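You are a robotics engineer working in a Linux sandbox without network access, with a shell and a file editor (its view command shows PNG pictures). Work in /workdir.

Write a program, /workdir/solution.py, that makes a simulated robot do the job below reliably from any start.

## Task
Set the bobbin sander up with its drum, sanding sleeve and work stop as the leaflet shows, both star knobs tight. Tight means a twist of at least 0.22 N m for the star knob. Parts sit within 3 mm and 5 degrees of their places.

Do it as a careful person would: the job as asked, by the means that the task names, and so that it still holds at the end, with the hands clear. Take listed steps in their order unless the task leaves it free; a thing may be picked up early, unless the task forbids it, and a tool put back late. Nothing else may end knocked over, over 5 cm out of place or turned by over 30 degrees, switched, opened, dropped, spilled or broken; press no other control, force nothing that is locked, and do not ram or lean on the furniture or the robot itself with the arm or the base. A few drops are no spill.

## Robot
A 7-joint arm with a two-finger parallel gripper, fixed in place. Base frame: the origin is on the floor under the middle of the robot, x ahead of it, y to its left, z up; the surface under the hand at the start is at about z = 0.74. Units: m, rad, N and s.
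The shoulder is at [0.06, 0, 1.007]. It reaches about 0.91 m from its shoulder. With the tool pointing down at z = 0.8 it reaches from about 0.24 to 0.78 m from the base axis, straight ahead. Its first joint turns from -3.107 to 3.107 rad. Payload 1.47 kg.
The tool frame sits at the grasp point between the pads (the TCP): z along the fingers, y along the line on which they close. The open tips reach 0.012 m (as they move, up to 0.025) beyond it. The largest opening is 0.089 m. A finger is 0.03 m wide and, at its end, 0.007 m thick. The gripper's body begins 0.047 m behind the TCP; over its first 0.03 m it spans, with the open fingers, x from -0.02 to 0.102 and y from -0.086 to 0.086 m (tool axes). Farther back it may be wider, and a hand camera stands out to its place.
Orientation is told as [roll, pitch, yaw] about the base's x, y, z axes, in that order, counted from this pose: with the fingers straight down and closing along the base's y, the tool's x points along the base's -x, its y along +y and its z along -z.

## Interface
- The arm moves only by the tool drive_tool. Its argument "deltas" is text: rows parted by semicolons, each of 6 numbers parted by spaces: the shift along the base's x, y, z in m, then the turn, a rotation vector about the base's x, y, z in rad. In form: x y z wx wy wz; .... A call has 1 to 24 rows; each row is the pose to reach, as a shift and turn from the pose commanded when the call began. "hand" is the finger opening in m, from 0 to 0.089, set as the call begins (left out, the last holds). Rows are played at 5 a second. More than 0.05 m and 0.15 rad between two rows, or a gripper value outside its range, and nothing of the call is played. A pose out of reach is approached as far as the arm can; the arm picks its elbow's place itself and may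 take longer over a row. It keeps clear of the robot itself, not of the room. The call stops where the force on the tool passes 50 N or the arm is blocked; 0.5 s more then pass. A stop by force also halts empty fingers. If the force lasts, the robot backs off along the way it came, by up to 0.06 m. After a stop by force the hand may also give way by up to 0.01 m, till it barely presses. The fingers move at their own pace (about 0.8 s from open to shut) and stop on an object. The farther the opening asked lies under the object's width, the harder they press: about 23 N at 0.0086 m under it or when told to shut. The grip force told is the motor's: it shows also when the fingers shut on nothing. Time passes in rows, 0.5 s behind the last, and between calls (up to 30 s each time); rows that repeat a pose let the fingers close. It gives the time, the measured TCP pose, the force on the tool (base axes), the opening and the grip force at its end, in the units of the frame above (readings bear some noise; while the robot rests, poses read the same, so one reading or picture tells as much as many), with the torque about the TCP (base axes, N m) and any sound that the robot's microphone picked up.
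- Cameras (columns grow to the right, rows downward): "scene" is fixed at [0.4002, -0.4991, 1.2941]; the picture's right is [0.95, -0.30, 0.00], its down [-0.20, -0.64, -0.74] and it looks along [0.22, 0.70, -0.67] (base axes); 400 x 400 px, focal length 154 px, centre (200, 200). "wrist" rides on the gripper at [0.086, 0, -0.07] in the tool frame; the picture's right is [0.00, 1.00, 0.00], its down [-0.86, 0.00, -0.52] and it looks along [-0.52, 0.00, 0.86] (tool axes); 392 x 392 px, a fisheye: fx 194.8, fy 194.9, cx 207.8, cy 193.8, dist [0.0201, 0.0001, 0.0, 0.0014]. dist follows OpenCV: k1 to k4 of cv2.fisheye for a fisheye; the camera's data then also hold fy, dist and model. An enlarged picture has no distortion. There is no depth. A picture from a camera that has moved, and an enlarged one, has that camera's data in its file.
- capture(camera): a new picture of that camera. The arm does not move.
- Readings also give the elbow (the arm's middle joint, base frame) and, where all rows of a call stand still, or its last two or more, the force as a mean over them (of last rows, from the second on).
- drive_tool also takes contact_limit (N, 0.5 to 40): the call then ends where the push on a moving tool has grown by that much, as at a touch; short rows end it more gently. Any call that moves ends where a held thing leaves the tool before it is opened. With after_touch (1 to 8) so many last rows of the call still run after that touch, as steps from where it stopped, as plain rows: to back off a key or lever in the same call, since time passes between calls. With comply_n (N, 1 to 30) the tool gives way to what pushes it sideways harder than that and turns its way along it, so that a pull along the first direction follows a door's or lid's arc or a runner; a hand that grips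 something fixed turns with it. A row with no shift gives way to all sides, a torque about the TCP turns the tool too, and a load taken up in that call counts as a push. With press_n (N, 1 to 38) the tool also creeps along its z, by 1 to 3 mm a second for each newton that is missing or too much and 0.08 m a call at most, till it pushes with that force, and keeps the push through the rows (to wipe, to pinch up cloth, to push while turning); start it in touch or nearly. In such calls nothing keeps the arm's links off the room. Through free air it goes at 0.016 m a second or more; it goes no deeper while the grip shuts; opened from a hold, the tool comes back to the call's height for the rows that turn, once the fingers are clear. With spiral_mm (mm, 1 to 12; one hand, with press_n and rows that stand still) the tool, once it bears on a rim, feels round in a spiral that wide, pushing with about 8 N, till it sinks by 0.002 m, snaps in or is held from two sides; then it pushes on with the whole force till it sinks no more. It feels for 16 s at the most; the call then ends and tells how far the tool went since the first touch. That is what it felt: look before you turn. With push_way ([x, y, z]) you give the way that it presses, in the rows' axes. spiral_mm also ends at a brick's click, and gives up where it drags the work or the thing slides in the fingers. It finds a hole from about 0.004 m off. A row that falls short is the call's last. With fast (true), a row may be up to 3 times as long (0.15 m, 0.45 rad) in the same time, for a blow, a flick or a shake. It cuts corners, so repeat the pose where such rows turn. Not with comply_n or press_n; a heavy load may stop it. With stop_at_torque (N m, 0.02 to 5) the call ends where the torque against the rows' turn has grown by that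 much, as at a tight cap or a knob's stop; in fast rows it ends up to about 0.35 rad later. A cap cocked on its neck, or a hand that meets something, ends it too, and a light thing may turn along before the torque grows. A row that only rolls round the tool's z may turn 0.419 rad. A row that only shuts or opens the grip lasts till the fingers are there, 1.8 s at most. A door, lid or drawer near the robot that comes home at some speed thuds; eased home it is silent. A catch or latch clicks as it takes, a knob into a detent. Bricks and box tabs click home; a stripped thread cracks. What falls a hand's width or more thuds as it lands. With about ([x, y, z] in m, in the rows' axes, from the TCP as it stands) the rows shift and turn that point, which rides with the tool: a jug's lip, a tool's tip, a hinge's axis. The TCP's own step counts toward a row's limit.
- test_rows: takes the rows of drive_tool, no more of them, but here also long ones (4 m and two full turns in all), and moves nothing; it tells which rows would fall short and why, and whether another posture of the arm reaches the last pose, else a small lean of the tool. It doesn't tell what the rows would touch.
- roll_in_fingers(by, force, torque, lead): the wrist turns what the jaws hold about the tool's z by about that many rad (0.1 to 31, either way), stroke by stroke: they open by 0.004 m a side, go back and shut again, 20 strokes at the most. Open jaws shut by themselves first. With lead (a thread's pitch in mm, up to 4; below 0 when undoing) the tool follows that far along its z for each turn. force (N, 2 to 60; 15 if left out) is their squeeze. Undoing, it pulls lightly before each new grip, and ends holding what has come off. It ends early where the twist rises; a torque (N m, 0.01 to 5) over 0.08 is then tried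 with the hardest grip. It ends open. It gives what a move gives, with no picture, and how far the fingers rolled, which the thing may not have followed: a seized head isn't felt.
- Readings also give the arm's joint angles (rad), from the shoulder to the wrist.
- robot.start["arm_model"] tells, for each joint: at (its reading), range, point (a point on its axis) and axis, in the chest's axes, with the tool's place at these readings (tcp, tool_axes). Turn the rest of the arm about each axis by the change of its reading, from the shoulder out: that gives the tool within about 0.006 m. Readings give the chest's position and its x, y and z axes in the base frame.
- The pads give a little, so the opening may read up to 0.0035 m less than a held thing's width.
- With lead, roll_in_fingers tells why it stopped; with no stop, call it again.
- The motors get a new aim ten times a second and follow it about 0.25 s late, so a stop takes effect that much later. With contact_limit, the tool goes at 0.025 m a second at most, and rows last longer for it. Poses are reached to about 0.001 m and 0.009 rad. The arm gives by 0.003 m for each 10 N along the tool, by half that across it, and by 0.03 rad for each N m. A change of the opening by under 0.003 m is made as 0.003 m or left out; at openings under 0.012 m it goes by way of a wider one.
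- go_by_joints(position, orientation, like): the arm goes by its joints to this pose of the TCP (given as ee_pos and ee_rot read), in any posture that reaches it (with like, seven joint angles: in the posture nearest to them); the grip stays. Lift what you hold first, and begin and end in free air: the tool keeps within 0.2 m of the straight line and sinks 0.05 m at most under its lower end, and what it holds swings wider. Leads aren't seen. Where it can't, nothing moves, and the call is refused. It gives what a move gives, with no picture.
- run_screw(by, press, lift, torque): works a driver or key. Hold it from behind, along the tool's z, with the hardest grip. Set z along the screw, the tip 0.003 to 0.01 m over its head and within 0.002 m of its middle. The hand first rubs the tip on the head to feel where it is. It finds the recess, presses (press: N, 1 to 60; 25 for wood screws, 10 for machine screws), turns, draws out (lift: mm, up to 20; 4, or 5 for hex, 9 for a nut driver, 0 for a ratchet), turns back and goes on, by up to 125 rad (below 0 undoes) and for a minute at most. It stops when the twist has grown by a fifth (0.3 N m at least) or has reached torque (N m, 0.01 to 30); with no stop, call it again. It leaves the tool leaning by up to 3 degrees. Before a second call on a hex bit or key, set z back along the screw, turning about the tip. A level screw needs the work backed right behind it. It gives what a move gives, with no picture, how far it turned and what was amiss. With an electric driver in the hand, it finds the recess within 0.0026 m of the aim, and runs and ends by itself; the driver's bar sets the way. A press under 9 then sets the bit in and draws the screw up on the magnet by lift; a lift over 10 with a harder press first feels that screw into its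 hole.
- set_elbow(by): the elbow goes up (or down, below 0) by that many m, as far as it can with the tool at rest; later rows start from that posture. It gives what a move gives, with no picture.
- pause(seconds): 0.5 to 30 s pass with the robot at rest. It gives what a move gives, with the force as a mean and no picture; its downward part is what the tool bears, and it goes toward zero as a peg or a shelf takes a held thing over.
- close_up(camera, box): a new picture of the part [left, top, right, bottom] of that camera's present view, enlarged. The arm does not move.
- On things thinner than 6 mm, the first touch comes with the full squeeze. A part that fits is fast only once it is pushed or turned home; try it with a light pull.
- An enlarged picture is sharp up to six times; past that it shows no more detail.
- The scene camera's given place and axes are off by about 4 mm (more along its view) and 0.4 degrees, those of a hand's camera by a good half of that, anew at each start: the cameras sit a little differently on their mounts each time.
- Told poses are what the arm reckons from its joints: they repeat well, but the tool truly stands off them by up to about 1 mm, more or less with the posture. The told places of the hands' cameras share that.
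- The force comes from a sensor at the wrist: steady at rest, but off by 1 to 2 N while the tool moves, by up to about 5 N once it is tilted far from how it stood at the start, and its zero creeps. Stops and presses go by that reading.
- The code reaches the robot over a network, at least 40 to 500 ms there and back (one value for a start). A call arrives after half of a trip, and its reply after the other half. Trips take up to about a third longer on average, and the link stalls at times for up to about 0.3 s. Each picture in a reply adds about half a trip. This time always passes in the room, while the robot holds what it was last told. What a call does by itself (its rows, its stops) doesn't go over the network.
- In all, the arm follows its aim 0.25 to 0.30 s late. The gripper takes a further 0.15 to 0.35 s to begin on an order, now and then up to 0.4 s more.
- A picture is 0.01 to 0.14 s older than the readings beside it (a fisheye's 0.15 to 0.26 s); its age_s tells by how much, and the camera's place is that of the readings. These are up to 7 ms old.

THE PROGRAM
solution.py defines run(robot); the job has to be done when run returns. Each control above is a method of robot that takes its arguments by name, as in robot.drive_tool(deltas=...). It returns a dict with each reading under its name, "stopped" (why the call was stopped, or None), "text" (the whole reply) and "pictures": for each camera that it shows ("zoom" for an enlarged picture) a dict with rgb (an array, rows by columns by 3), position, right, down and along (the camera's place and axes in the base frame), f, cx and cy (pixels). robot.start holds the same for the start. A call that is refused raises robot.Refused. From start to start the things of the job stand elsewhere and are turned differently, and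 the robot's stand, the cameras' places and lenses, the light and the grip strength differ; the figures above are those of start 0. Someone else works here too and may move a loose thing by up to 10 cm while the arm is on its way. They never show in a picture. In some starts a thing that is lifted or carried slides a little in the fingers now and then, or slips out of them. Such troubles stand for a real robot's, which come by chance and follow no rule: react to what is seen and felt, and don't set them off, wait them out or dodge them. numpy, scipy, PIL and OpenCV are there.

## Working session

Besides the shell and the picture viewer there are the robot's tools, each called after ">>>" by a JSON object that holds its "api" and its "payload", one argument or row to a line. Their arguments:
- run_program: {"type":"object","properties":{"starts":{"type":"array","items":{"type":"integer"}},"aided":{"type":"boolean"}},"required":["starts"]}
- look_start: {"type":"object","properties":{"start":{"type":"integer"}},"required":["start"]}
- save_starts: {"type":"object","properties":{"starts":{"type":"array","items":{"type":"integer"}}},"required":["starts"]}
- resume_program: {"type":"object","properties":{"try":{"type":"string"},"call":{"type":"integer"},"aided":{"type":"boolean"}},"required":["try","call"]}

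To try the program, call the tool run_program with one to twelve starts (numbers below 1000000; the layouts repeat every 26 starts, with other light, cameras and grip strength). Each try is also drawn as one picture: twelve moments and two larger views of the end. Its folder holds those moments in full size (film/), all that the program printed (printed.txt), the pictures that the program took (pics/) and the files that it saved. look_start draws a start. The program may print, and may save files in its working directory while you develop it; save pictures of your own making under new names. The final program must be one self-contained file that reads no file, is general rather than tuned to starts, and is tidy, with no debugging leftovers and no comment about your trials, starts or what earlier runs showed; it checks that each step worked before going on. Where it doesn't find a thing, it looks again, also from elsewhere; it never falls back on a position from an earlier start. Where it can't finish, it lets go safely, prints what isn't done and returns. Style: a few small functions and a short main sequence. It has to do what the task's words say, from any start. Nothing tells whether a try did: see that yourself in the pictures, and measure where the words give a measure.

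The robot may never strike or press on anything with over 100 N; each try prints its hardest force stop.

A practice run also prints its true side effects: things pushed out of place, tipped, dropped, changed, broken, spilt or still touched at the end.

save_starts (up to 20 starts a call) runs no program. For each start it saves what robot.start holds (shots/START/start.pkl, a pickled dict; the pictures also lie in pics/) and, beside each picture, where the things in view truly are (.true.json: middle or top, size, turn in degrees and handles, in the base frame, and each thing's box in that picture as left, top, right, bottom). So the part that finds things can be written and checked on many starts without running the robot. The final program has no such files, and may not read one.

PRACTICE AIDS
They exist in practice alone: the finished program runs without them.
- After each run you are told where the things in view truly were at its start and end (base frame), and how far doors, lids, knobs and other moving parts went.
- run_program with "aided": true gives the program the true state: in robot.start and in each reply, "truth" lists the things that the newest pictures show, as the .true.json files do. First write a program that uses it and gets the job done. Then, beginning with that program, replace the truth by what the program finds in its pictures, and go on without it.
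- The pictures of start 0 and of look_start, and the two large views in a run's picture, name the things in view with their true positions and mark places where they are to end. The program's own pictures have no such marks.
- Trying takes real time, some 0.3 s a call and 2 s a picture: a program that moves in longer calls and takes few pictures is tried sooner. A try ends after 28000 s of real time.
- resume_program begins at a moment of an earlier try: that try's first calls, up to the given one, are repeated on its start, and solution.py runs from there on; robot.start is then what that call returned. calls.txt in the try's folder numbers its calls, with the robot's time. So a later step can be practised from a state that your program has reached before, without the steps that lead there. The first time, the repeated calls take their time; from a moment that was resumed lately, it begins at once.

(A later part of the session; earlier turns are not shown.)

```bash
cd /workdir; ls; wc -l dev/*.py; cat dev/build.sh; cat dev/a_core.py
```

```text
__pycache__
dev
pics
runs
shots
solution.py
start0
  309 dev/a_core.py
  140 dev/b_sander.py
   56 dev/base0.py
  142 dev/c_parts.py
  220 dev/d_bench.py
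   49 dev/dbg.py
   96 dev/e_moves.py
   26 dev/ex1.py
   27 dev/ex2.py
   29 dev/ex3.py
   72 dev/ex4.py
   10 dev/ex5.py
   14 dev/ex6.py
   33 dev/ex7.py
  214 dev/f_take.py
  246 dev/g_fit.py
   37 dev/meas1.py
    9 dev/show.py
   61 dev/tl.py
   12 dev/tools.py
   17 dev/z_main.py
 1819 total
#!/bin/bash
# build.sh [final] : joins the pieces into solution.py
cd /workdir/dev
if [ "$1" = final ]; then cat [a-y]_*.py z_main.py | grep -v '  #D$' > ../solution.py
else cat [a-y]_*.py dbg.py ${1:-z_main.py} > ../solution.py; fi
python3 -m pyflakes ../solution.py 2>/dev/null; python3 -m py_compile ../solution.py && wc -l ../solution.py
"""Sets up the bobbin sander in the leaflet's order, guided by the wrist camera and the force sensor."""
from collections import namedtuple
from contextlib import suppress
from functools import lru_cache
from itertools import product

import cv2
import numpy as np
from scipy.optimize import least_squares
from scipy.spatial.transform import Rotation

TABLE_Z = 0.74
SHOULDER = np.array([0.06, 0.0, 1.007])
DOWN = np.diag([-1.0, 1.0, -1.0])
UP = np.array([0.0, 0.0, 1.0])
OPEN = 0.089


class Trouble(Exception):
    """A step did not work out."""


# ---------------------------------------------------------------- geometry

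def frame(position=(0, 0, 0), turn=(0, 0, 0)):
    """A pose as a 4 x 4 matrix, from a position and a rotation vector or matrix."""
    pose = np.eye(4)
    pose[:3, :3] = turn if np.ndim(turn) == 2 else Rotation.from_rotvec(turn).as_matrix()
    pose[:3, 3] = position
    return pose


def apply(pose, points):
    return np.asarray(points, float) @ pose[:3, :3].T + pose[:3, 3]


def apply_all(poses, points):
    return np.einsum("kij,nj->kni", poses[:, :3, :3], points) + poses[:, None, :3, 3]


def inverse(pose):
    return np.linalg.inv(pose)


def shifted(pose, shift):
    return frame(shift) @ pose


def raised(pose, height):
    return shifted(pose, height * UP)


def nudged(pose, change):
    """A pose shifted and turned about its own origin by six numbers in the room's axes."""
    return frame(pose[:3, 3] + change[:3], Rotation.from_rotvec(change[3:]).as_matrix() @ pose[:3, :3])


def turn_between(start, goal):
    return Rotation.from_matrix(goal[:3, :3] @ start[:3, :3].T).as_rotvec()


def distance(one, other):
    return np.linalg.norm(one[:3, 3] - other[:3, 3])


def wrap(angle):
    return (angle + np.pi) % (2 * np.pi) - np.pi


def bearing(point):
    return np.arctan2(point[1] - SHOULDER[1], point[0] - SHOULDER[0])


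def hand_pose(position, facing, lean=0.0, roll=0.0):
    """The tool pointing down with its camera on the side `facing`; the fingers lean to that side."""
    return frame(position, Rotation.from_euler("xyz", [roll, lean, facing + np.pi]).as_matrix() @ DOWN)


def arm_terms(pose):
    """A hand's pose as the arm has it: radius, bearing, height, facing counted from the bearing, lean and roll."""
    roll, lean, yaw = Rotation.from_matrix(pose[:3, :3] @ DOWN).as_euler("xyz")
    angle = bearing(pose[:3, 3])
    return np.array([np.hypot(*(pose[:2, 3] - SHOULDER[:2])), angle, pose[2, 3], wrap(yaw + np.pi - angle), lean, roll])


def arm_pose(radius, angle, height, facing=0.0, lean=0.0, roll=0.0):
    position = (SHOULDER[0] + radius * np.cos(angle), SHOULDER[1] + radius * np.sin(angle), height)
    return hand_pose(position, angle + facing, lean, roll)


def circle(radius, z=0.0, count=48):
    angles = np.linspace(0, 2 * np.pi, count, endpoint=False)
    return np.c_[radius * np.cos(angles), radius * np.sin(angles), np.full(count, z)]


def grid(*axes):
    return np.stack(np.meshgrid(*axes, indexing="ij"), -1).reshape(-1, len(axes))


# ---------------------------------------------------------------- the hand's shape, in tool axes

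def tip_reach(width):
    """How far the pads reach beyond the TCP; they swing forward on their links as they close."""
    return np.sqrt(0.055 ** 2 - (width / 2 - 0.009) ** 2) - 0.03


def hand_boxes(width):
    """The fingers and the gripper's body as boxes, each given by two corners."""
    tip, half = tip_reach(width), width / 2
    finger = np.array([[[-0.016, half, tip - 0.041], [0.016, half + 0.007, tip]],
                       [[-0.009, half + 0.006, tip - 0.05], [0.009, half + 0.014, tip - 0.007]],
                       [[-0.014, half - 0.001, tip - 0.056], [0.014, half + 0.018, tip - 0.038]],
                       [[-0.014, 0.6 * half + 0.002, -0.06], [0.014, half + 0.018, tip - 0.056]],
                       [[-0.007, half, -0.085], [0.007, 0.06 + 0.3 * width, tip - 0.055]]])
    body = [[[-0.025, -0.053, -0.08], [0.025, 0.053, -0.047]], [[-0.036, -0.053, -0.15], [0.036, 0.053, -0.08]]]
    return np.concatenate([finger, np.sort(finger * (1, -1, 1), axis=1), body])


@lru_cache(maxsize=64)
def hand_points(*widths):
    """Points on the hand at these openings, on its camera and on the wrist behind it."""
    extras = [[[-0.053, -0.03, -0.12], [-0.03, 0.03, -0.082]], [[0.075, -0.018, -0.092], [0.108, 0.018, -0.057]],
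              [[0.03, -0.012, -0.12], [0.08, 0.012, -0.085]], [[-0.042, -0.042, -0.26], [0.042, 0.042, -0.15]]]
    boxes = np.unique(np.concatenate([hand_boxes(width) for width in widths] + [extras]), axis=0)
    points = []
    for low, high in boxes:
        spacing = 0.008 if high[2] > -0.1 else 0.02
        block = grid(*(np.linspace(a, b, int((b - a) / spacing) + 2) for a, b in zip(low, high)))
        points.append(block[np.any((block == low) | (block == high), axis=1)])
    return np.concatenate(points)


def wrist_of(pose):
    """Where the wrist joint lies: behind the flange and off the tool's axis, toward the shoulder."""
    flange = apply(pose, (0, 0, -0.247))
    aside = np.cross(pose[:3, 2], np.cross(SHOULDER - flange, pose[:3, 2]))
    return flange + 0.076 * aside / np.linalg.norm(aside)


def arm_points(pose, points):
    """Where these points of the hand lie in the room, along with the underside of the wrist."""
    wrist = wrist_of(pose)
    return np.r_[apply(pose, points), wrist + circle(0.05, -0.035, 16), wrist + circle(0.025, -0.055, 8)]


def reach_margin(pose):
    """By how much the wrist stays short of the arm's full stretch."""
    return 0.6488 - np.linalg.norm(wrist_of(pose) - SHOULDER)


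def within_reach(pose):
    """The pose, drawn toward the shoulder if it is out of reach."""
    while reach_margin(pose) < 0.004:
        pose = shifted(pose, 0.003 * (SHOULDER - pose[:3, 3]) * (1, 1, 0))
    return pose


# ---------------------------------------------------------------- pictures

def lookup(image, pixels):
    """The values of an image at pixel positions of any shape; 0 outside it."""
    count = pixels.size // 2
    flat = np.zeros(((count // 4096 + 1) * 4096, 2), np.float32)
    flat[:count] = pixels.reshape(-1, 2) - 0.5
    values = cv2.remap(image, flat.reshape(-1, 4096, 2), None, cv2.INTER_LINEAR)
    return values.reshape(len(flat), -1)[:count].reshape(pixels.shape[:-1] + image.shape[2:])


class View:
    """A picture with its camera and the hand's place in it; `mount` corrects the camera's told place."""

    def __init__(self, picture, mount, hand, width):
        self.rgb = picture["rgb"].astype(np.float32)
        axes = np.array([picture["right"], picture["down"], picture["along"]]).T
        self.told = frame(picture["position"], Rotation.from_matrix(axes).as_matrix())
        self.pose = self.told @ mount
        self.focal = np.array([picture["f"], picture.get("fy", picture["f"])])
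        self.centre = np.array([picture["cx"], picture["cy"]])
        self.dist = picture["dist"] if picture.get("model") == "fisheye" else None
        self.hand, self.width = hand, width

    @property
    def eye(self):
        return self.pose[:3, 3]

    def project(self, points):
        local = (np.asarray(points, float) - self.eye) @ self.pose[:3, :3]
        if self.dist is None:
            return local[..., :2] / np.maximum(local[..., 2:], 1e-4) * self.focal + self.centre
        across = np.hypot(local[..., 0], local[..., 1]) + 1e-12
        angle = np.arctan2(across, local[..., 2])
        bent = angle * np.polyval([*self.dist[::-1], 1], angle ** 2)
        return local[..., :2] * (bent / across)[..., None] * self.focal + self.centre

    def sample(self, image, points):
        return lookup(image, self.project(points))

    def shows(self, points):
        """Which points lie in the picture and clear of the hand's outline."""
        pixels = self.project(points)
        clear = np.all((pixels > 3) & (pixels < len(self.rgb) - 3), axis=-1)
        if self.dist is not None:
            clear &= np.linalg.norm(pixels - self.centre, axis=-1) < 1.05 * self.focal[0]
        eye = apply(inverse(self.hand), self.eye)
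        rays = apply(inverse(self.hand), points) - eye + 1e-12
        for low, high in hand_boxes(self.width):
            near, far = (low - 0.001 - eye) / rays, (high + 0.001 - eye) / rays
            clear &= np.maximum(np.minimum(near, far).max(-1), 0) > np.maximum(near, far).min(-1)
        return clear


# ---------------------------------------------------------------- the arm

class Arm:
    """The robot's controls in terms of poses, with the newest readings. While it holds a part, `load` is that part
    and `hold` the hand's pose in the part's frame."""

    def __init__(self, robot):
        self.robot = robot
        self.reading = robot.start
        self.mount = np.eye(4)
        self.load = self.hold = self.wide = None
        self.asked = OPEN

    @property
    def pose(self):
        turn = Rotation.from_euler("xyz", self.reading["ee_rot"]).as_matrix()
        return frame(self.reading["ee_pos"], turn @ DOWN)

    @property
    def position(self):
        return np.array(self.reading["ee_pos"])

    @property
    def width(self):
        return self.reading["grip_width"]

    @property
    def force(self):
        return np.array(self.reading["wrist_force"])

    def call(self, control, **arguments):
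        """Runs a control; tells why it was stopped, or None."""
        try:
            self.reading = getattr(self.robot, control)(**arguments)
        except self.robot.Refused as refusal:
            raise Trouble(f"the robot refused a call: {refusal}")
        stopped = self.reading["stopped"]
        if self.load and (self.width < self.asked + 0.0012 or "left the tool" in (stopped or "")):
            part, self.load = self.load, None
            raise Trouble(f"the {part.name} slipped out of the fingers")
        return stopped

    def drive(self, rows, **options):
        text = "; ".join(" ".join(f"{value:.5f}" for value in row) for row in rows)
        return self.call("drive_tool", deltas=text, **options)

    def follow(self, poses, step=0.035, **options):
        """Goes through these poses in straight lines; tells why it stopped short, or None."""
        path, last = [], self.pose
        for pose in poses:
            way = np.r_[pose[:3, 3] - last[:3, 3], turn_between(last, pose)]
            count = int(max(np.linalg.norm(way[:3]) / step, np.linalg.norm(way[3:]) / 0.13)) + 1
            path += [nudged(last, way * (row + 1) / count) for row in range(count)]
            last = pose
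        while path:
            here = self.pose
            rows = [np.r_[pose[:3, 3] - here[:3, 3], turn_between(here, pose)] for pose in path[:20]]
            stopped = self.drive(rows, **options)
            if stopped or distance(self.pose, path[len(rows) - 1]) > 0.01:
                return stopped or "it fell short"
            path = path[20:]

    def move(self, goal, **options):
        return self.follow([goal], **options)

    def go_home(self, angle):
        """Goes by the joints to a high pose at this bearing, in the arm's plain posture."""
        pose = arm_pose(0.42, angle, 1.1, lean=0.35)
        self.call("go_by_joints", position=pose[:3, 3].tolist(), like=[angle, -0.5, 0, 2.2, 0, 1.1, 0],
                  orientation=Rotation.from_matrix(pose[:3, :3] @ DOWN).as_euler("xyz").tolist())

    def set_fingers(self, width):
        self.load, self.asked = None, width
        self.drive([np.zeros(6)] * 6, hand=width)

    def rest(self):
        """Waits until the arm has come to rest."""
        for _ in range(6):
            before = self.pose
            self.call("pause", seconds=0.5)
            if distance(before, self.pose) < 0.00025 and np.linalg.norm(turn_between(before, self.pose)) < 0.0025:
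                break

    def look(self):
        self.rest()
        picture = self.robot.capture(camera="wrist")["pictures"]["wrist"]
        self.wide = View(picture, self.mount, self.pose, self.width)
        return self.wide

    def zoom(self, points):
        """An enlarged picture of what the last look showed around these points."""
        pixels = self.wide.project(points)
        middle, half = (pixels.min(0) + pixels.max(0)) / 2, np.maximum(np.ptp(pixels, axis=0) / 2 + 4, 50)
        box = np.clip(np.r_[middle - half, middle + half], 0, len(self.wide.rgb))
        picture = self.robot.close_up(camera="wrist", box=[int(round(edge)) for edge in box])
        return View(picture["pictures"]["zoom"], self.mount, self.pose, self.width)
```

```bash
cd /workdir; cat dev/b_sander.py dev/c_parts.py
```

```text
# ---------------------------------------------------------------- colours

def table_colour(view):
    """The usual colour of the table top in this view: the most common one within the arm's reach."""
    radius, angle = grid(np.arange(0.3, 0.75, 0.015), np.arange(-0.7, 1.4, 0.03)).T
    spots = np.c_[SHOULDER[0] + radius * np.cos(angle), radius * np.sin(angle), np.full(len(angle), TABLE_Z)]
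    colours = view.sample(view.rgb, spots)
    colours = colours[colours.min(1) > 70]
    tint = np.log(colours[:, ::2] / colours[:, 1:2])
    votes = [np.sum(np.abs(tint - one).max(1) < 0.025) for one in tint[::8]]
    return np.median(colours[np.abs(tint - tint[::8][np.argmax(votes)]).max(1) < 0.035], axis=0)


def ramp(value, off, on):
    return np.clip((value - off) / (on - off), 0, 1)


def colour_map(view, table, colour):
    """How much each pixel looks like this colour, from 0 to 1, judged against the table's colour."""
    logs = np.log(cv2.GaussianBlur(view.rgb, (0, 0), 0.6) / table + 0.03).astype(np.float32)
    light, red, blue = np.exp(logs[..., 1]), logs[..., 0] - logs[..., 1], logs[..., 2] - logs[..., 1]
    if colour == "green":
        return ramp(red, -0.18, -0.3)
    if colour == "plate":
        return ramp(blue - red, 0.1, 0.18) * ramp(light, 0.25, 0.35) * ramp(red, -0.3, -0.2)
    if colour == "red":
        return ramp(red, 0.4, 0.6) * ramp(blue, -0.14, -0.06)
    if colour == "brown":
        return ramp(red - blue, 0.14, 0.26) * ramp(light, 0.66, 0.52) * ramp(red, 0.7, 0.55)
    if colour == "wood":
        return ramp(red - blue, 0.14, 0.26) * ramp(light, 0.22, 0.36) * ramp(red, 0.36, 0.28)
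    if colour == "black":
        return ramp(light - 0.8 * np.clip(blue, 0, 0.2), 0.56, 0.42) * ramp(np.abs(red + 0.03), 0.24, 0.16)
    if colour == "steel":
        return ramp(blue - red, -0.02, 0.05) * ramp(light, 0.2, 0.3) * ramp(red, -0.28, -0.18)
    if colour == "paper":
        return ramp(blue - red, 0.05, 0.11) * ramp(light, 0.7, 0.9)
    return ramp(np.abs(blue - red + 0.03), 0.14, 0.1) * ramp(light, 0.5, 0.65) * ramp(np.abs(red), 0.16, 0.1)


# ---------------------------------------------------------------- the sander
# Its frame lies on the spindle's axis in the top of the plate, x to the back and y toward the stud.

PLATE_HEIGHT = 0.026
PLATE_HALF = np.array([0.11, 0.145])
PLATE = grid(*(np.linspace(-half, half, 9) for half in PLATE_HALF), [0.0])
SCREWS = grid([-0.098, 0.098], [-0.133, 0.133], [0.001])
HOLE_SPACING = 0.076
SPINDLE_TIP = np.array([0.0, 0.0, 0.101])
STUD_TIP = np.array([-HOLE_SPACING / 2, 0.1, 0.037])
PIN_TIP = np.array([HOLE_SPACING / 2, 0.1, 0.016])


def spot_sander(view, table):
    """The rough pose of the sander from its green well and grey plate; None if it is not in view."""
    green, plate = colour_map(view, table, "green"), colour_map(view, table, "plate")
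    spots = grid(np.arange(-0.1, 0.9, 0.004), np.arange(-0.6, 0.8, 0.004), [TABLE_Z + PLATE_HEIGHT])
    well = np.r_[circle(0.02, count=8), circle(0.04, count=16)]
    score = (view.sample(green, spots[:, None] + well).mean(1)
             * view.sample(plate, spots[:, None] + circle(0.055, count=16)).mean(1))
    if score.max() < 0.3:
        return None
    centre = spots[score > 0.9 * score.max()].mean(0)
    rim = np.r_[grid([-1, 1], np.linspace(-1, 1, 15), [0]), grid(np.linspace(-1, 1, 11), [-1, 1], [0])]

    def match(pose):
        inner, outer = (view.sample(plate, apply(pose, rim * np.r_[PLATE_HALF + gap, 0])).mean()
                        for gap in (-0.005, 0.008))
        return inner - outer

    return max((frame(centre, (bearing(centre) + yaw) * UP) for yaw in np.arange(-1.57, 1.57, 0.015)), key=match)


def find_screws(view, sander, reach=0.006):
    """The corner screws that the view shows near their expected places, as (screw, ray in camera axes)."""
    cell = 0.0004
    steps = np.arange(-17, 18) * cell
    disc = ramp(np.hypot(*np.meshgrid(steps, steps)), 0.0036, 0.0048).astype(np.float32)
    half = 17 + int(reach / cell)
    steps = np.arange(-half, half + 1) * cell
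    found = []
    for screw in SCREWS:
        patch = view.sample(view.rgb, apply(sander, screw + grid(steps, steps, [0.0]))).mean(1)
        score = cv2.matchTemplate(patch.reshape(len(steps), -1), disc, cv2.TM_CCOEFF_NORMED)
        i, j = np.unravel_index(score.argmax(), score.shape)
        if score[i, j] > 0.72 and 0 < min(i, j) and max(i, j) < len(score) - 1:
            peak = np.array([i + summit(*score[i - 1:i + 2, j]), j + summit(*score[i, j - 1:j + 2])])
            spot = apply(sander, screw + np.r_[(peak - len(score) // 2) * cell, 0])
            found.append((screw, apply(inverse(view.pose), spot)))
    return found


def summit(before, peak, after):
    """Where a parabola through three equally spaced values peaks, counted from the middle one."""
    return 0.5 * (before - after) / np.minimum(before - 2 * peak + after, -1e-9)


def screw_misses(camera, sander, screws):
    """By how many millimetres the camera's rays pass the screws."""
    misses = []
    for screw, ray in screws:
        local = apply(inverse(camera) @ sander, screw)
        misses.extend(1000 * np.cross(local, ray / np.linalg.norm(ray)))
    return misses


def calibrate(views, sander):
    """Fits the camera's mount and the sander's pose to the screws in several views; None if too few are seen."""
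    mount, rough = np.eye(4), sander
    for reach in (0.012, 0.004):
        for view in views:
            view.pose = view.told @ mount
        sightings = [(view, find_screws(view, sander, reach)) for view in views]
        if sum(len(screws) >= 2 for _, screws in sightings) < 3:
            return None

        def unpack(x):
            return frame(x[:3], x[3:6]), nudged(rough, np.r_[x[6:9], 0, 0, x[9]])

        def misses(x):
            seen = [screw_misses(view.told @ unpack(x)[0], unpack(x)[1], screws) for view, screws in sightings]
            return np.r_[np.concatenate(seen) / 0.2, x[:3] / 0.003, x[3:6] / 0.008, x[8] / 0.001]

        fit = least_squares(misses, np.zeros(10), x_scale=0.001, loss="soft_l1")
        mount, sander = unpack(fit.x)
    return mount, sander


def sander_in(view, sander):
    """The sander's pose as one view has it, which takes out the arm's own errors in this posture."""
    screws = find_screws(view, sander, 0.005)

    def misses(x):
        return np.r_[np.array(screw_misses(view.pose, nudged(sander, np.r_[x[:3], 0, 0, x[3]]), screws)) / 0.2,
                     x / (0.001, 0.001, 0.0005, 0.004)]

    x = least_squares(misses, np.zeros(4), x_scale=0.001, loss="soft_l1").x
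    return nudged(sander, np.r_[x[:3], 0, 0, x[3]])


# ---------------------------------------------------------------- the parts
# A part's frame lies at its middle, with z up as it is fitted.

class Part:
    """A part's look: convex `pieces` give its outline, and `bores` are its holes, each by its two rims.
    It looks the same after a turn by `period` (0 if it is round); `tilts` are the ways it can lie."""

    def __init__(self, name, count, colour, pieces, bores, period=0, tilts=(0,)):
        self.name, self.count, self.colour, self.pieces, self.bores = name, count, colour, pieces, bores
        self.period, self.tilts = period, tilts
        self.points = np.concatenate(pieces)
        self.half = np.abs(self.points).max(0)
        self.bulk = np.concatenate([self.points * (share, share, 1) for share in (1, 0.7, 0.35)])


def turned(radius, half, chamfer):
    """The edges of a chamfered cylinder."""
    return np.concatenate([circle(radius - inset, side * (half - chamfer + inset), 72)
                           for inset in (0, chamfer) for side in (-1, 1)])


def bore(radius, half, x=0.0):
    return np.array([circle(radius, side * half) + (x, 0, 0) for side in (-1, 1)])


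def star(scale, z):
    """The six-lobed outline of a knob's head."""
    points = circle(1.0, 0.0, 72)
    radius = 0.0188 + 0.0016 * np.cos(6 * np.arctan2(points[:, 1], points[:, 0]))
    return points * (scale * radius)[:, None] + z * UP


def oblong(half_x, half_y, z):
    corners = np.array([[-1, -1], [1, -1], [1, 1], [-1, 1]]) * (half_x, half_y)
    return np.c_[corners, np.full(4, z)]


WASHER = Part("washer", 2, "steel", [turned(0.0267, 0.003, 0.0004)], [bore(0.0068, 0.0026)])
RING = Part("throat ring", 1, "red", [turned(0.0458, 0.004, 0.0008)], [bore(0.029, 0.0032)])
SUNK_RING = Part("throat ring", 1, "red", [circle(0.0467, 0.004)], RING.bores)
DRUM = Part("rubber drum", 1, "black", [turned(0.024, 0.045, 0.0015)], [bore(0.007, 0.0438)], 0, (0, np.pi / 2))
SLEEVE = Part("sanding sleeve", 1, "brown", [turned(0.027, 0.0448, 0.0)], [bore(0.025, 0.0448)], 0, (0, np.pi / 2))
KNOB = Part("star knob", 2, "black",
            [np.r_[star(0.91, 0.0135), star(1, 0.011), star(1, 0.002), star(0.88, -0.001)],
             np.r_[circle(0.0105, -0.0135), circle(0.0105, -0.001)]], [], np.pi / 3)
STOP = Part("work stop", 1, "wood", [np.r_[oblong(0.07, 0.019, -0.011), oblong(0.07, 0.019, 0.011)]],
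            [bore(0.0045, 0.011, side * HOLE_SPACING / 2) for side in (-1, 1)], np.pi)


# ---------------------------------------------------------------- fitting a part to a picture

def along_polygon(view, pose, corners, spacing):
    """Points about `spacing` pixels apart on a closed polygon, and its outward normals in the picture."""
    closed = np.r_[corners, corners[:1]]
    run = np.r_[0, np.cumsum(np.linalg.norm(np.diff(view.project(apply(pose, closed)), axis=0), axis=1))]
    marks = np.linspace(0, run[-1], int(np.clip(run[-1] / spacing, 8, 160)), endpoint=False)
    points, ahead = (np.stack([np.interp(at, run, axis) for axis in closed.T], 1) for at in (marks, marks + 0.2))
    way = view.project(apply(pose, ahead)) - view.project(apply(pose, points))
    return points, np.c_[way[:, 1], -way[:, 0]] / (np.linalg.norm(way, axis=1, keepdims=True) + 1e-12)


def depth_in(view, pose, shape, points):
    """How many pixels these points lie within the outline of a convex shape, both in a part's frame."""
    outline = cv2.convexHull(view.project(apply(pose, shape)).astype(np.float32))
    return np.array([cv2.pointPolygonTest(outline, tuple(pixel), True) for pixel in view.project(apply(pose, points))])


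def contour(view, part, pose):
    """The edges that a part in this pose would show: points in its frame, and normals in the picture."""
    spacing = 2 if view.dist is not None else 4
    curves = []
    for piece in part.pieces:
        order = cv2.convexHull(view.project(apply(pose, piece)).astype(np.float32), returnPoints=False)[:, 0]
        points, normals = along_polygon(view, pose, piece[order], spacing)
        free = np.all([(depth_in(view, pose, other, points) < -1) | (other is piece) for other in part.pieces], axis=0)
        curves.append((points[free], normals[free]))
    for rims in part.bores:
        near, far = rims if apply(inverse(pose), view.eye)[2] < 0 else rims[::-1]
        edges = [along_polygon(view, pose, rim, spacing) for rim in (near, far)]
        through = [depth_in(view, pose, other, points) > 0 for other, (points, _) in zip((far, near), edges)]
        if np.concatenate(through).mean() > 0.3:
            curves += [(points[free], normals[free]) for (points, normals), free in zip(edges, through)]
        elif apply(inverse(pose), view.eye)[2] / near[0, 2] > 1.5:
            curves.append(edges[0])
    points, normals = (np.concatenate(column) for column in zip(*curves))
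    keep = view.shows(apply(pose, points))
    return points[keep], normals[keep]


def edge_strength(image, pixels, normals, stride):
    """The colour change across each point, relative to the brightness there."""
    outer, inner = (lookup(image, pixels + side * stride * normals) for side in (1, -1))
    return np.linalg.norm(outer - inner, axis=-1) / (np.linalg.norm(outer + inner, axis=-1) / 2 + 60)


def nearest_edges(image, pixels, normals, reach):
    """How far along each normal the clearest nearby edge lies, in pixels, and how clear it is from 0 to 1."""
    offsets = np.arange(-reach - 0.5, reach + 0.6, 0.5)
    line = pixels[:, None] + normals[:, None] * offsets[:, None]
    slope = np.linalg.norm(lookup(image, line + normals[:, None]) - lookup(image, line - normals[:, None]), axis=-1)
    peaks = (slope[:, 1:-1] >= slope[:, :-2]) & (slope[:, 1:-1] > slope[:, 2:])
    merit = np.sqrt(slope[:, 1:-1]) * peaks * np.exp(-0.5 * (offsets[1:-1] / reach) ** 2)
    best, row = merit.argmax(1) + 1, np.arange(len(pixels))
    offset = offsets[best] + 0.5 * np.clip(summit(*(slope[row, best + k] for k in (-1, 0, 1))), -1, 1)
    clear = ramp(edge_strength(image, pixels + normals * offset[:, None], normals, 1.5), 0.03, 0.12)
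    return offset, clear * peaks.any(1)


def best_match(view, part, poses):
    """Of several nearby poses, the one whose contour lies best on the picture's edges."""
    points, normals = contour(view, part, poses[len(poses) // 2])
    if len(points) < 10:
        return poses[len(poses) // 2]
    stride = 1.2 if view.dist is not None else 2.5
    image = cv2.GaussianBlur(view.rgb, (0, 0), 0.6 * stride)
    pixels = view.project(apply_all(poses, points))
    return poses[np.tanh(edge_strength(image, pixels, normals, stride) / 0.2).mean(1).argmax()]


def refine(view, part, pose, doubt, anchor=None):
    """Fits a pose to the picture's edges. `doubt` tells how far it may be from `anchor`: three shifts and three
    turns in the room's axes. Gives the pose and the share of its contour that lies on edges."""
    anchor = pose if anchor is None else anchor
    image = cv2.GaussianBlur(view.rgb, (0, 0), 0.8)
    for reach in (3, 2, 2, 1.5) if view.dist is not None else (8, 6, 4, 3, 2):
        points, normals = contour(view, part, pose)
        if len(points) < 10:
            return pose, 0.0
        pixels = view.project(apply(pose, points))
        offset, clear = nearest_edges(image, pixels, normals, reach)
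        slopes = np.stack([np.sum((view.project(apply(nudged(pose, 1e-5 * axis), points)) - pixels) * normals, 1)
                           for axis in np.eye(6)], 1) / 1e-5
        strayed = np.r_[pose[:3, 3] - anchor[:3, 3], turn_between(anchor, pose)]
        change = np.zeros(6)
        for _ in range(4):
            weight = 0.3 * clear / (1 + ((offset - slopes @ change) / (0.3 * reach)) ** 2)
            change = np.linalg.solve(slopes.T @ (slopes * weight[:, None]) + np.diag(np.power(doubt, -2.0)),
                                     slopes.T @ (weight * offset) - strayed / np.square(doubt))
        pose = nudged(pose, change)
    return pose, float(np.mean(clear * (np.abs(offset - slopes @ change) < 0.6 * reach)))
```

```bash
cd /workdir; cat dev/d_bench.py dev/e_moves.py
```

```text
# ---------------------------------------------------------------- finding things on the bench

CELL = 0.002
MAP_CORNER = np.array([-0.2, -0.7])
MAP_SHAPE = (850, 700)
SPOTS = grid(*(low + np.arange(0, count, 2) * CELL for low, count in zip(MAP_CORNER, MAP_SHAPE[::-1])), [TABLE_Z])
RACK_HEIGHT = 0.022
BOARD = ([oblong(0.078, 0.0875, 0.012)] + [circle(0.012) + (x, -0.0545, RACK_HEIGHT) for x in (-0.044, 0.044)]
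         + [oblong(0.004, 0.042, RACK_HEIGHT) + (x, 0.042, 0) for x in (-0.024, 0.024)])
LEAFLET_SLOPE = np.array([0.186, 0.0, 0.265])
LEAFLET_HALF = np.array([0.0, 0.21, 0.0])
LOOSE = (RING, STOP, SLEEVE, DRUM, KNOB, WASHER)

Thing = namedtuple("Thing", "part pose")


def cells(points):
    """Where points lie on the maps of the bench, as pixel positions."""
    return (np.asarray(points)[..., :2] - MAP_CORNER) / CELL + 0.5


def paint(image, pixels, value):
    """Fills the convex outline of some pixel positions."""
    outline = cv2.convexHull(np.clip(pixels - 0.5, -5000, 5000).astype(np.float32))
    cv2.fillConvexPoly(image, np.round(outline).astype(np.int32), float(value))


def table_top(views, table):
    """A map of the table top: the outline of the largest stretch of its colour."""
    seen = np.max([view.sample(colour_map(view, table, "table"), SPOTS) * view.shows(SPOTS) for view in views], 0)
    seen = cv2.erode((seen > 0.5).astype(np.uint8).reshape(-1, MAP_SHAPE[0] // 2), np.ones((5, 5), np.uint8))
    labels = cv2.connectedComponents(seen)[1].ravel()
    top = np.zeros(MAP_SHAPE, np.float32)
    paint(top, cells(SPOTS[labels == np.bincount(labels)[1:].argmax() + 1]), 1)
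    return top


def leaflet_face(heights, sides):
    """Points on the leaflet, by shares of its slope and of its half width."""
    return grid(heights, sides) @ [LEAFLET_SLOPE, LEAFLET_HALF]


def find_leaflet(views, table, sander):
    """The pose of the middle of the leaflet's lower edge, which stands somewhere behind the sander."""
    heights, sides = np.linspace(0.04, 0.7, 10), np.linspace(-0.95, 0.95, 15)
    inner = np.r_[leaflet_face([0.03], sides), leaflet_face(heights, [-0.96, 0.96]), leaflet_face([0.2, 0.5], sides)]
    outer = np.r_[leaflet_face([-0.03, -0.1], sides), leaflet_face(heights, [-1.06, 1.06])]
    papers = [colour_map(view, table, "paper") for view in views]
    for view, paper in zip(views, papers):
        paint(paper, view.project(apply(sander, PLATE)), 0)
    best = np.array([0.2, 0.0, 0.0])
    for spans in ((0.1, 0.2, 0.5), (0.02, 0.04, 0.1), (0.005, 0.01, 0.02)):
        tries = best + grid(*(np.linspace(-span, span, 13) for span in spans))
        poses = np.array([sander @ frame((x, y, -PLATE_HEIGHT), yaw * UP) for x, y, yaw in tries])
        score = sum(view.sample(paper, apply_all(poses, inner)).sum(1) - view.sample(paper, apply_all(poses, outer)).sum(1)
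                    for view, paper in zip(views, papers))
        best = tries[score.argmax()]
    return poses[score.argmax()]


def find_board(things):
    """The pose of the parts board, if the ring and the washers are seen at their places on it; else None."""
    rings, washers = ([pose[:2, 3] for part, pose in things if part is kind] for kind in (RING, WASHER))
    if len(rings) + len(washers) < 3:
        return None
    way = rings[0] - np.mean(washers, axis=0)
    if abs(np.hypot(*way) - 0.0975) > 0.008 or abs(np.hypot(*np.subtract(*washers)) - 0.088) > 0.008:
        return None
    return frame((*(rings[0] - 0.44 * way), TABLE_Z), np.arctan2(-way[0], way[1]) * UP)


def rest_turns(part):
    """The ways in which a part can be turned when it rests on a level surface."""
    for tilt in part.tilts:
        span = part.period if tilt in (0, np.pi) else np.pi if tilt == np.pi / 2 else 2 * np.pi
        for yaw in np.arange(0, span - 0.01, 0.1 if part is STOP else 0.2) if span else [0]:
            yield Rotation.from_euler("yz", [tilt, yaw]).as_matrix()


def outline_score(view, likeness, corners):
    """For each set of corners: the share of its outline that lies on an edge with the part's colour inside."""
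    pixels = view.project(corners)
    outline = np.take_along_axis(pixels, (pixels @ circle(1, count=16)[:, :2].T).argmax(1)[..., None], 1)
    sides = np.roll(outline, -1, 1) - outline
    lengths = np.linalg.norm(sides, axis=-1) + 1e-9
    marks = outline[:, :, None] + sides[:, :, None] * np.array([0.17, 0.5, 0.83])[:, None]
    stride = np.maximum(1.5, 0.003 * view.focal[0] / np.linalg.norm(corners[:, 0] - view.eye, axis=1))
    normals = (sides[..., ::-1] * (1, -1) / lengths[..., None] * stride[:, None, None])[:, :, None]
    merit = lookup(likeness, marks - normals) * np.tanh(edge_strength(view.rgb, marks, normals, 1) / 0.12)
    merit *= 1 - 0.4 * lookup(likeness, marks + normals)
    return np.average(merit.mean(2), axis=1, weights=lengths)


def in_sight(view, points, slant=1.2):
    """Which points a wide view shows near and steeply enough for finding a part there."""
    rays = points - view.eye
    return view.shows(points) & (np.hypot(rays[..., 0], rays[..., 1]) < -slant * rays[..., 2])


def along_sight(view, pose, heights):
    """The poses that lie on one line of sight with this one, at the given heights."""
    ray = pose[:3, 3] - view.eye
    return np.array([shifted(pose, ray * (height - pose[2, 3]) / ray[2]) for height in heights])


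def best_rest(view, likeness, part, supports):
    """The resting pose of a part that suits the picture best, and its score; `supports` are the spots to try."""
    blobs = np.zeros(likeness.shape, np.uint8)
    cv2.drawContours(blobs, cv2.findContours((likeness > 0.4).astype(np.uint8), cv2.RETR_EXTERNAL,
                                             cv2.CHAIN_APPROX_SIMPLE)[0], -1, 1, -1)
    corners = part.points[::max(1, len(part.points) // 50)]
    best, found, trials = 0.0, None, {}
    for turn in rest_turns(part):
        height = round(-(part.points @ turn[2]).min(), 4)
        if height not in trials:
            spots = supports + height * UP
            spots = spots[view.sample(blobs, spots) > 0]
            trials[height] = spots[in_sight(view, spots, 1.2 if turn[2, 2] > 0.99 else 1.0)]
        spots = trials[height]
        spots = spots[view.sample(blobs, spots[:, None] + 0.5 * corners[::3] @ turn.T).mean(1) > 0.8]
        if len(spots):
            scores = outline_score(view, likeness, spots[:, None] + corners @ turn.T)
            if scores.max() > best:
                best, found = scores.max(), frame(spots[scores.argmax()], turn)
    return found, best


def settle(view, part, pose):
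    """Fits a resting part to a picture: it may shift and turn, and a flat one may lie on pegs or rails."""
    turns = part.period or abs(pose[2, 2]) < 0.95
    doubt = np.array([0.004, 0.004, 0.0005, 0.003, 0.003, 0.15 if turns else 1e-4])
    if part in (WASHER, RING):
        doubt[2] = 0.004
        if view.dist is not None:
            pose = refine(view, part, pose, doubt)[0]
            pose = best_match(view, part, along_sight(view, pose, TABLE_Z + np.arange(0.003, 0.034, 0.002)))
    if part is KNOB:
        pose = refine(view, part, pose, doubt)[0]
        fits = [refine(view, part, pose @ frame(turn=yaw * UP), doubt) for yaw in (-0.35, 0, 0.35)]
        return max(fits, key=lambda fit: fit[1])
    return refine(view, part, pose, doubt)


def leaning(views, part, pose):
    """The best fit to these pictures of a part that leans on something."""
    fits = []
    for turn in np.r_[[(0, 0, 0)], circle(0.25, count=8)]:
        fit = nudged(pose, np.r_[0, 0, 0, turn]), 0
        for view in views:
            fit = refine(view, part, fit[0], np.array([0.008, 0.008, 0.008, 0.15, 0.15, 0.15]))
        fits.append(fit)
    return max(fits, key=lambda fit: fit[1])


class Bench:
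    """What is known about the table and all that stands on it."""

    def __init__(self, table, sander, views):
        self.table, self.sander = table, sander
        self.top = table_top(views, table)
        self.leaflet = find_leaflet(views, table, sander)
        self.board = None
        self.loose, self.fitted, self.failed_grips = [], [], []

    def supports(self, part):
        """The spots on which a part may rest: on the plate, on the table or, if flat, on the parts board."""
        spots = SPOTS[lookup(self.top, cells(SPOTS)) > 0]
        on_plate = np.all(np.abs(apply(inverse(self.sander), spots)[:, :2]) < PLATE_HALF, axis=1)
        levels = (0, RACK_HEIGHT) if part in (WASHER, RING) else (0,)
        return np.concatenate([spots[on_plate] + PLATE_HEIGHT * UP] + [spots[~on_plate] + z * UP for z in levels])

    def spot(self, view):
        """The loose parts that a wide view shows."""
        free = np.ones(view.rgb.shape[:2], np.float32)
        paint(free, view.project(apply(self.leaflet, leaflet_face(np.linspace(0, 1, 9), np.linspace(-1, 1, 15)))), 0)
        for part, pose in self.fitted:
            paint(free, view.project(apply(pose, part.points)), 0)
        found = []
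        for part in LOOSE:
            likeness, supports = colour_map(view, self.table, part.colour), self.supports(part)
            for _ in range(self.left(part)):
                pose, score = best_rest(view, likeness * free, part, supports)
                if score < 0.5:
                    break
                pose, quality = settle(view, part, pose)
                sure = bool(quality > 0.45 and score + quality > (1.4 if part is KNOB else 1.15))
                L("    spot", part.name, pose[:3, 3], round(pose[2, 2], 2), round(score, 2), round(quality, 2), sure)  #D
                paint(free if sure else likeness, view.project(apply(pose, part.points)), 0)
                found += [Thing(part, pose)] * sure
        return found

    def update(self, view):
        """Takes in what a wide view shows, and gives that; what it does not show is remembered."""
        seen = self.spot(view)
        board = find_board(seen)
        self.board = self.board if board is None else board
        unseen = [old for old in self.loose
                  if not any(new.part is old.part and distance(new.pose, old.pose) < 0.04 for new in seen)]
        known = seen + sorted(unseen, key=lambda thing: in_sight(view, thing.pose[:3, 3]))
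        self.loose = [thing for part in LOOSE for thing in [one for one in known if one.part is part][:self.left(part)]]
        return seen

    def left(self, part):
        return part.count - sum(thing.part is part for thing in self.fitted)

    def forget(self, thing):
        self.loose = [other for other in self.loose if other.part is not thing.part
                      or distance(other.pose, thing.pose) > 0.03]

    def relief(self, things):
        """A map of heights: the table, the sander, the leaflet, the parts board and these things."""
        posts = [circle(radius) + tip for radius, tip in ((0.0065, SPINDLE_TIP), (0.004, STUD_TIP), (0.004, PIN_TIP))]
        shapes = [apply(self.sander, points) for points in [PLATE] + posts]
        shapes += [apply(self.leaflet, leaflet_face([low, low + 0.05], [-1.04, 1.04])) for low in np.arange(0, 1, 0.05)]
        shapes += [apply(self.board, points) for points in BOARD if self.board is not None]
        shapes += [apply(pose, part.points) for part, pose in things]
        heights = np.full(MAP_SHAPE, TABLE_Z, np.float32)
        for points in sorted(shapes, key=lambda points: points[:, 2].max()):
            paint(heights, cells(points), points[:, 2].max())
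        return heights


# ---------------------------------------------------------------- keeping clear

FREE_HEIGHT = TABLE_Z + 0.105


def widened(heights, gap):
    """A map of heights with all that stands on the table made wider by `gap`."""
    size = 2 * round(gap / CELL) + 1
    return cv2.dilate(heights, cv2.getStructuringElement(cv2.MORPH_ELLIPSE, (size, size)))


def heights_at(heights, points):
    column, row = np.clip(cells(points).astype(int), 0, np.array(MAP_SHAPE[::-1]) - 1).T
    return heights[row, column]


def headroom(heights, points):
    """How far the lowest of these points lies above a map of heights."""
    return (points[:, 2] - heights_at(heights, points)).min()


class Room:
    """Judges poses of the hand by the arm's reach and by the room that they leave to what stands above `floor`."""

    def __init__(self, heights, floor=TABLE_Z):
        self.tight = widened(heights, 0.002)
        self.layers = [widened(heights, gap) + gap * (widened(heights, gap) > floor + 0.003)
                       for gap in (0.006, 0.012, 0.02)]

    def strain(self, pose, points):
        """0 for an easy pose, more for an awkward one, and infinite for one that cannot be taken."""
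        facing, margin, wrist = arm_terms(pose)[3], reach_margin(pose), wrist_of(pose)
        inner = np.hypot(*(wrist - SHOULDER)[:2])
        if margin < 0.004 or inner < 0.15 or abs(facing) > 2.6 or pose[2, 2] > -0.55:
            return np.inf
        points = arm_points(pose, points)
        if headroom(self.tight, points) < 0.0005:
            return np.inf
        cramped = sum(cost for cost, layer in zip((2, 1, 0.3), self.layers) if headroom(layer, points) < 0)
        return cramped + 0.2 * facing ** 2 + ramp(margin, 0.02, 0.004) + ramp(inner, 0.23, 0.15)

    def best(self, choices):
        """Of (cost, pose, points, anything more), the one of least cost and strain; None if none can be taken."""
        best, least = None, np.inf
        for choice in sorted(choices, key=lambda choice: choice[0]):
            if choice[0] >= least:
                break
            total = choice[0] + self.strain(*choice[1:3])
            if total < least:
                best, least = choice, total
        return best


def route(start, goal, points, heights, low):
    """Poses that lead round the arm's base from start to goal, with the points above the map of heights.
    A `low` route rises no earlier than it has to."""
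    first, last = arm_terms(start), arm_terms(goal)
    count = int(np.linalg.norm((last - first) / (0.018, 0.018 / max(first[0], last[0]), 0.1, 0.1, 0.1, 0.1))) + 2
    routes = []
    for bow in (0, 0.04, 0.08, 0.12) if count > 8 else (0,):
        terms = np.linspace(first, last, count)
        terms[:, 0] -= np.clip(terms[:, 0] - 0.38, 0, bow * np.sqrt(np.abs(np.sin(np.linspace(0, np.pi, count)))))
        if low:
            terms[1:-1, 2] = min(first[2], last[2])
        needed = np.array([term[2] - min(0, headroom(heights, arm_points(arm_pose(*term), points))) for term in terms])
        terms[:, 2] = np.max([needed, np.r_[needed[0], needed[:-1]], np.r_[needed[1:], needed[-1]]], axis=0)
        cost = terms[:, 2].mean() + 0.15 * bow
        routes.append((cost, [within_reach(arm_pose(*term)) for term in terms]))
    return min(routes, key=lambda choice: choice[0])[1]


def fly(arm, heights, goal):
    """Lifts and opens the empty hand and takes it to a pose, above the height of all loose parts, since they may
    have been moved. Tells why it stopped short, or None."""
    poses = route(arm.pose, goal, hand_points(arm.width, OPEN), np.maximum(heights, FREE_HEIGHT), False)
    stopped = arm.width < OPEN - 0.003 and arm.move(poses[0])
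    return stopped or arm.follow(poses + [goal], hand=OPEN)


def travel(arm, bench, goal):
    """Takes the hand to a pose in free air. A held part is carried slowly and low, so that it can't fall far.
    With the hand empty, an arm whose joints have wound up goes by way of its home pose."""
    heights = widened(bench.relief(bench.loose + bench.fitted), 0.016) + 0.012
    if arm.load:
        points = np.r_[hand_points(arm.width), apply(inverse(arm.hold), arm.load.bulk)]
        stopped = arm.follow(route(arm.pose, goal, points, heights, True) + [goal], contact_limit=10)
    else:
        if max(abs(arm.reading["joint angles"][joint]) for joint in (2, 4)) > 1.1:
            fly(arm, heights, arm_pose(0.45, bearing(arm.position), 1.1, lean=0.7))
            if arm.position[2] > 1.0:
                arm.go_home(bearing(arm.position))
        stopped = fly(arm, heights, goal)
    if stopped:
        raise Trouble(f"the arm stopped on its way: {stopped}")
```

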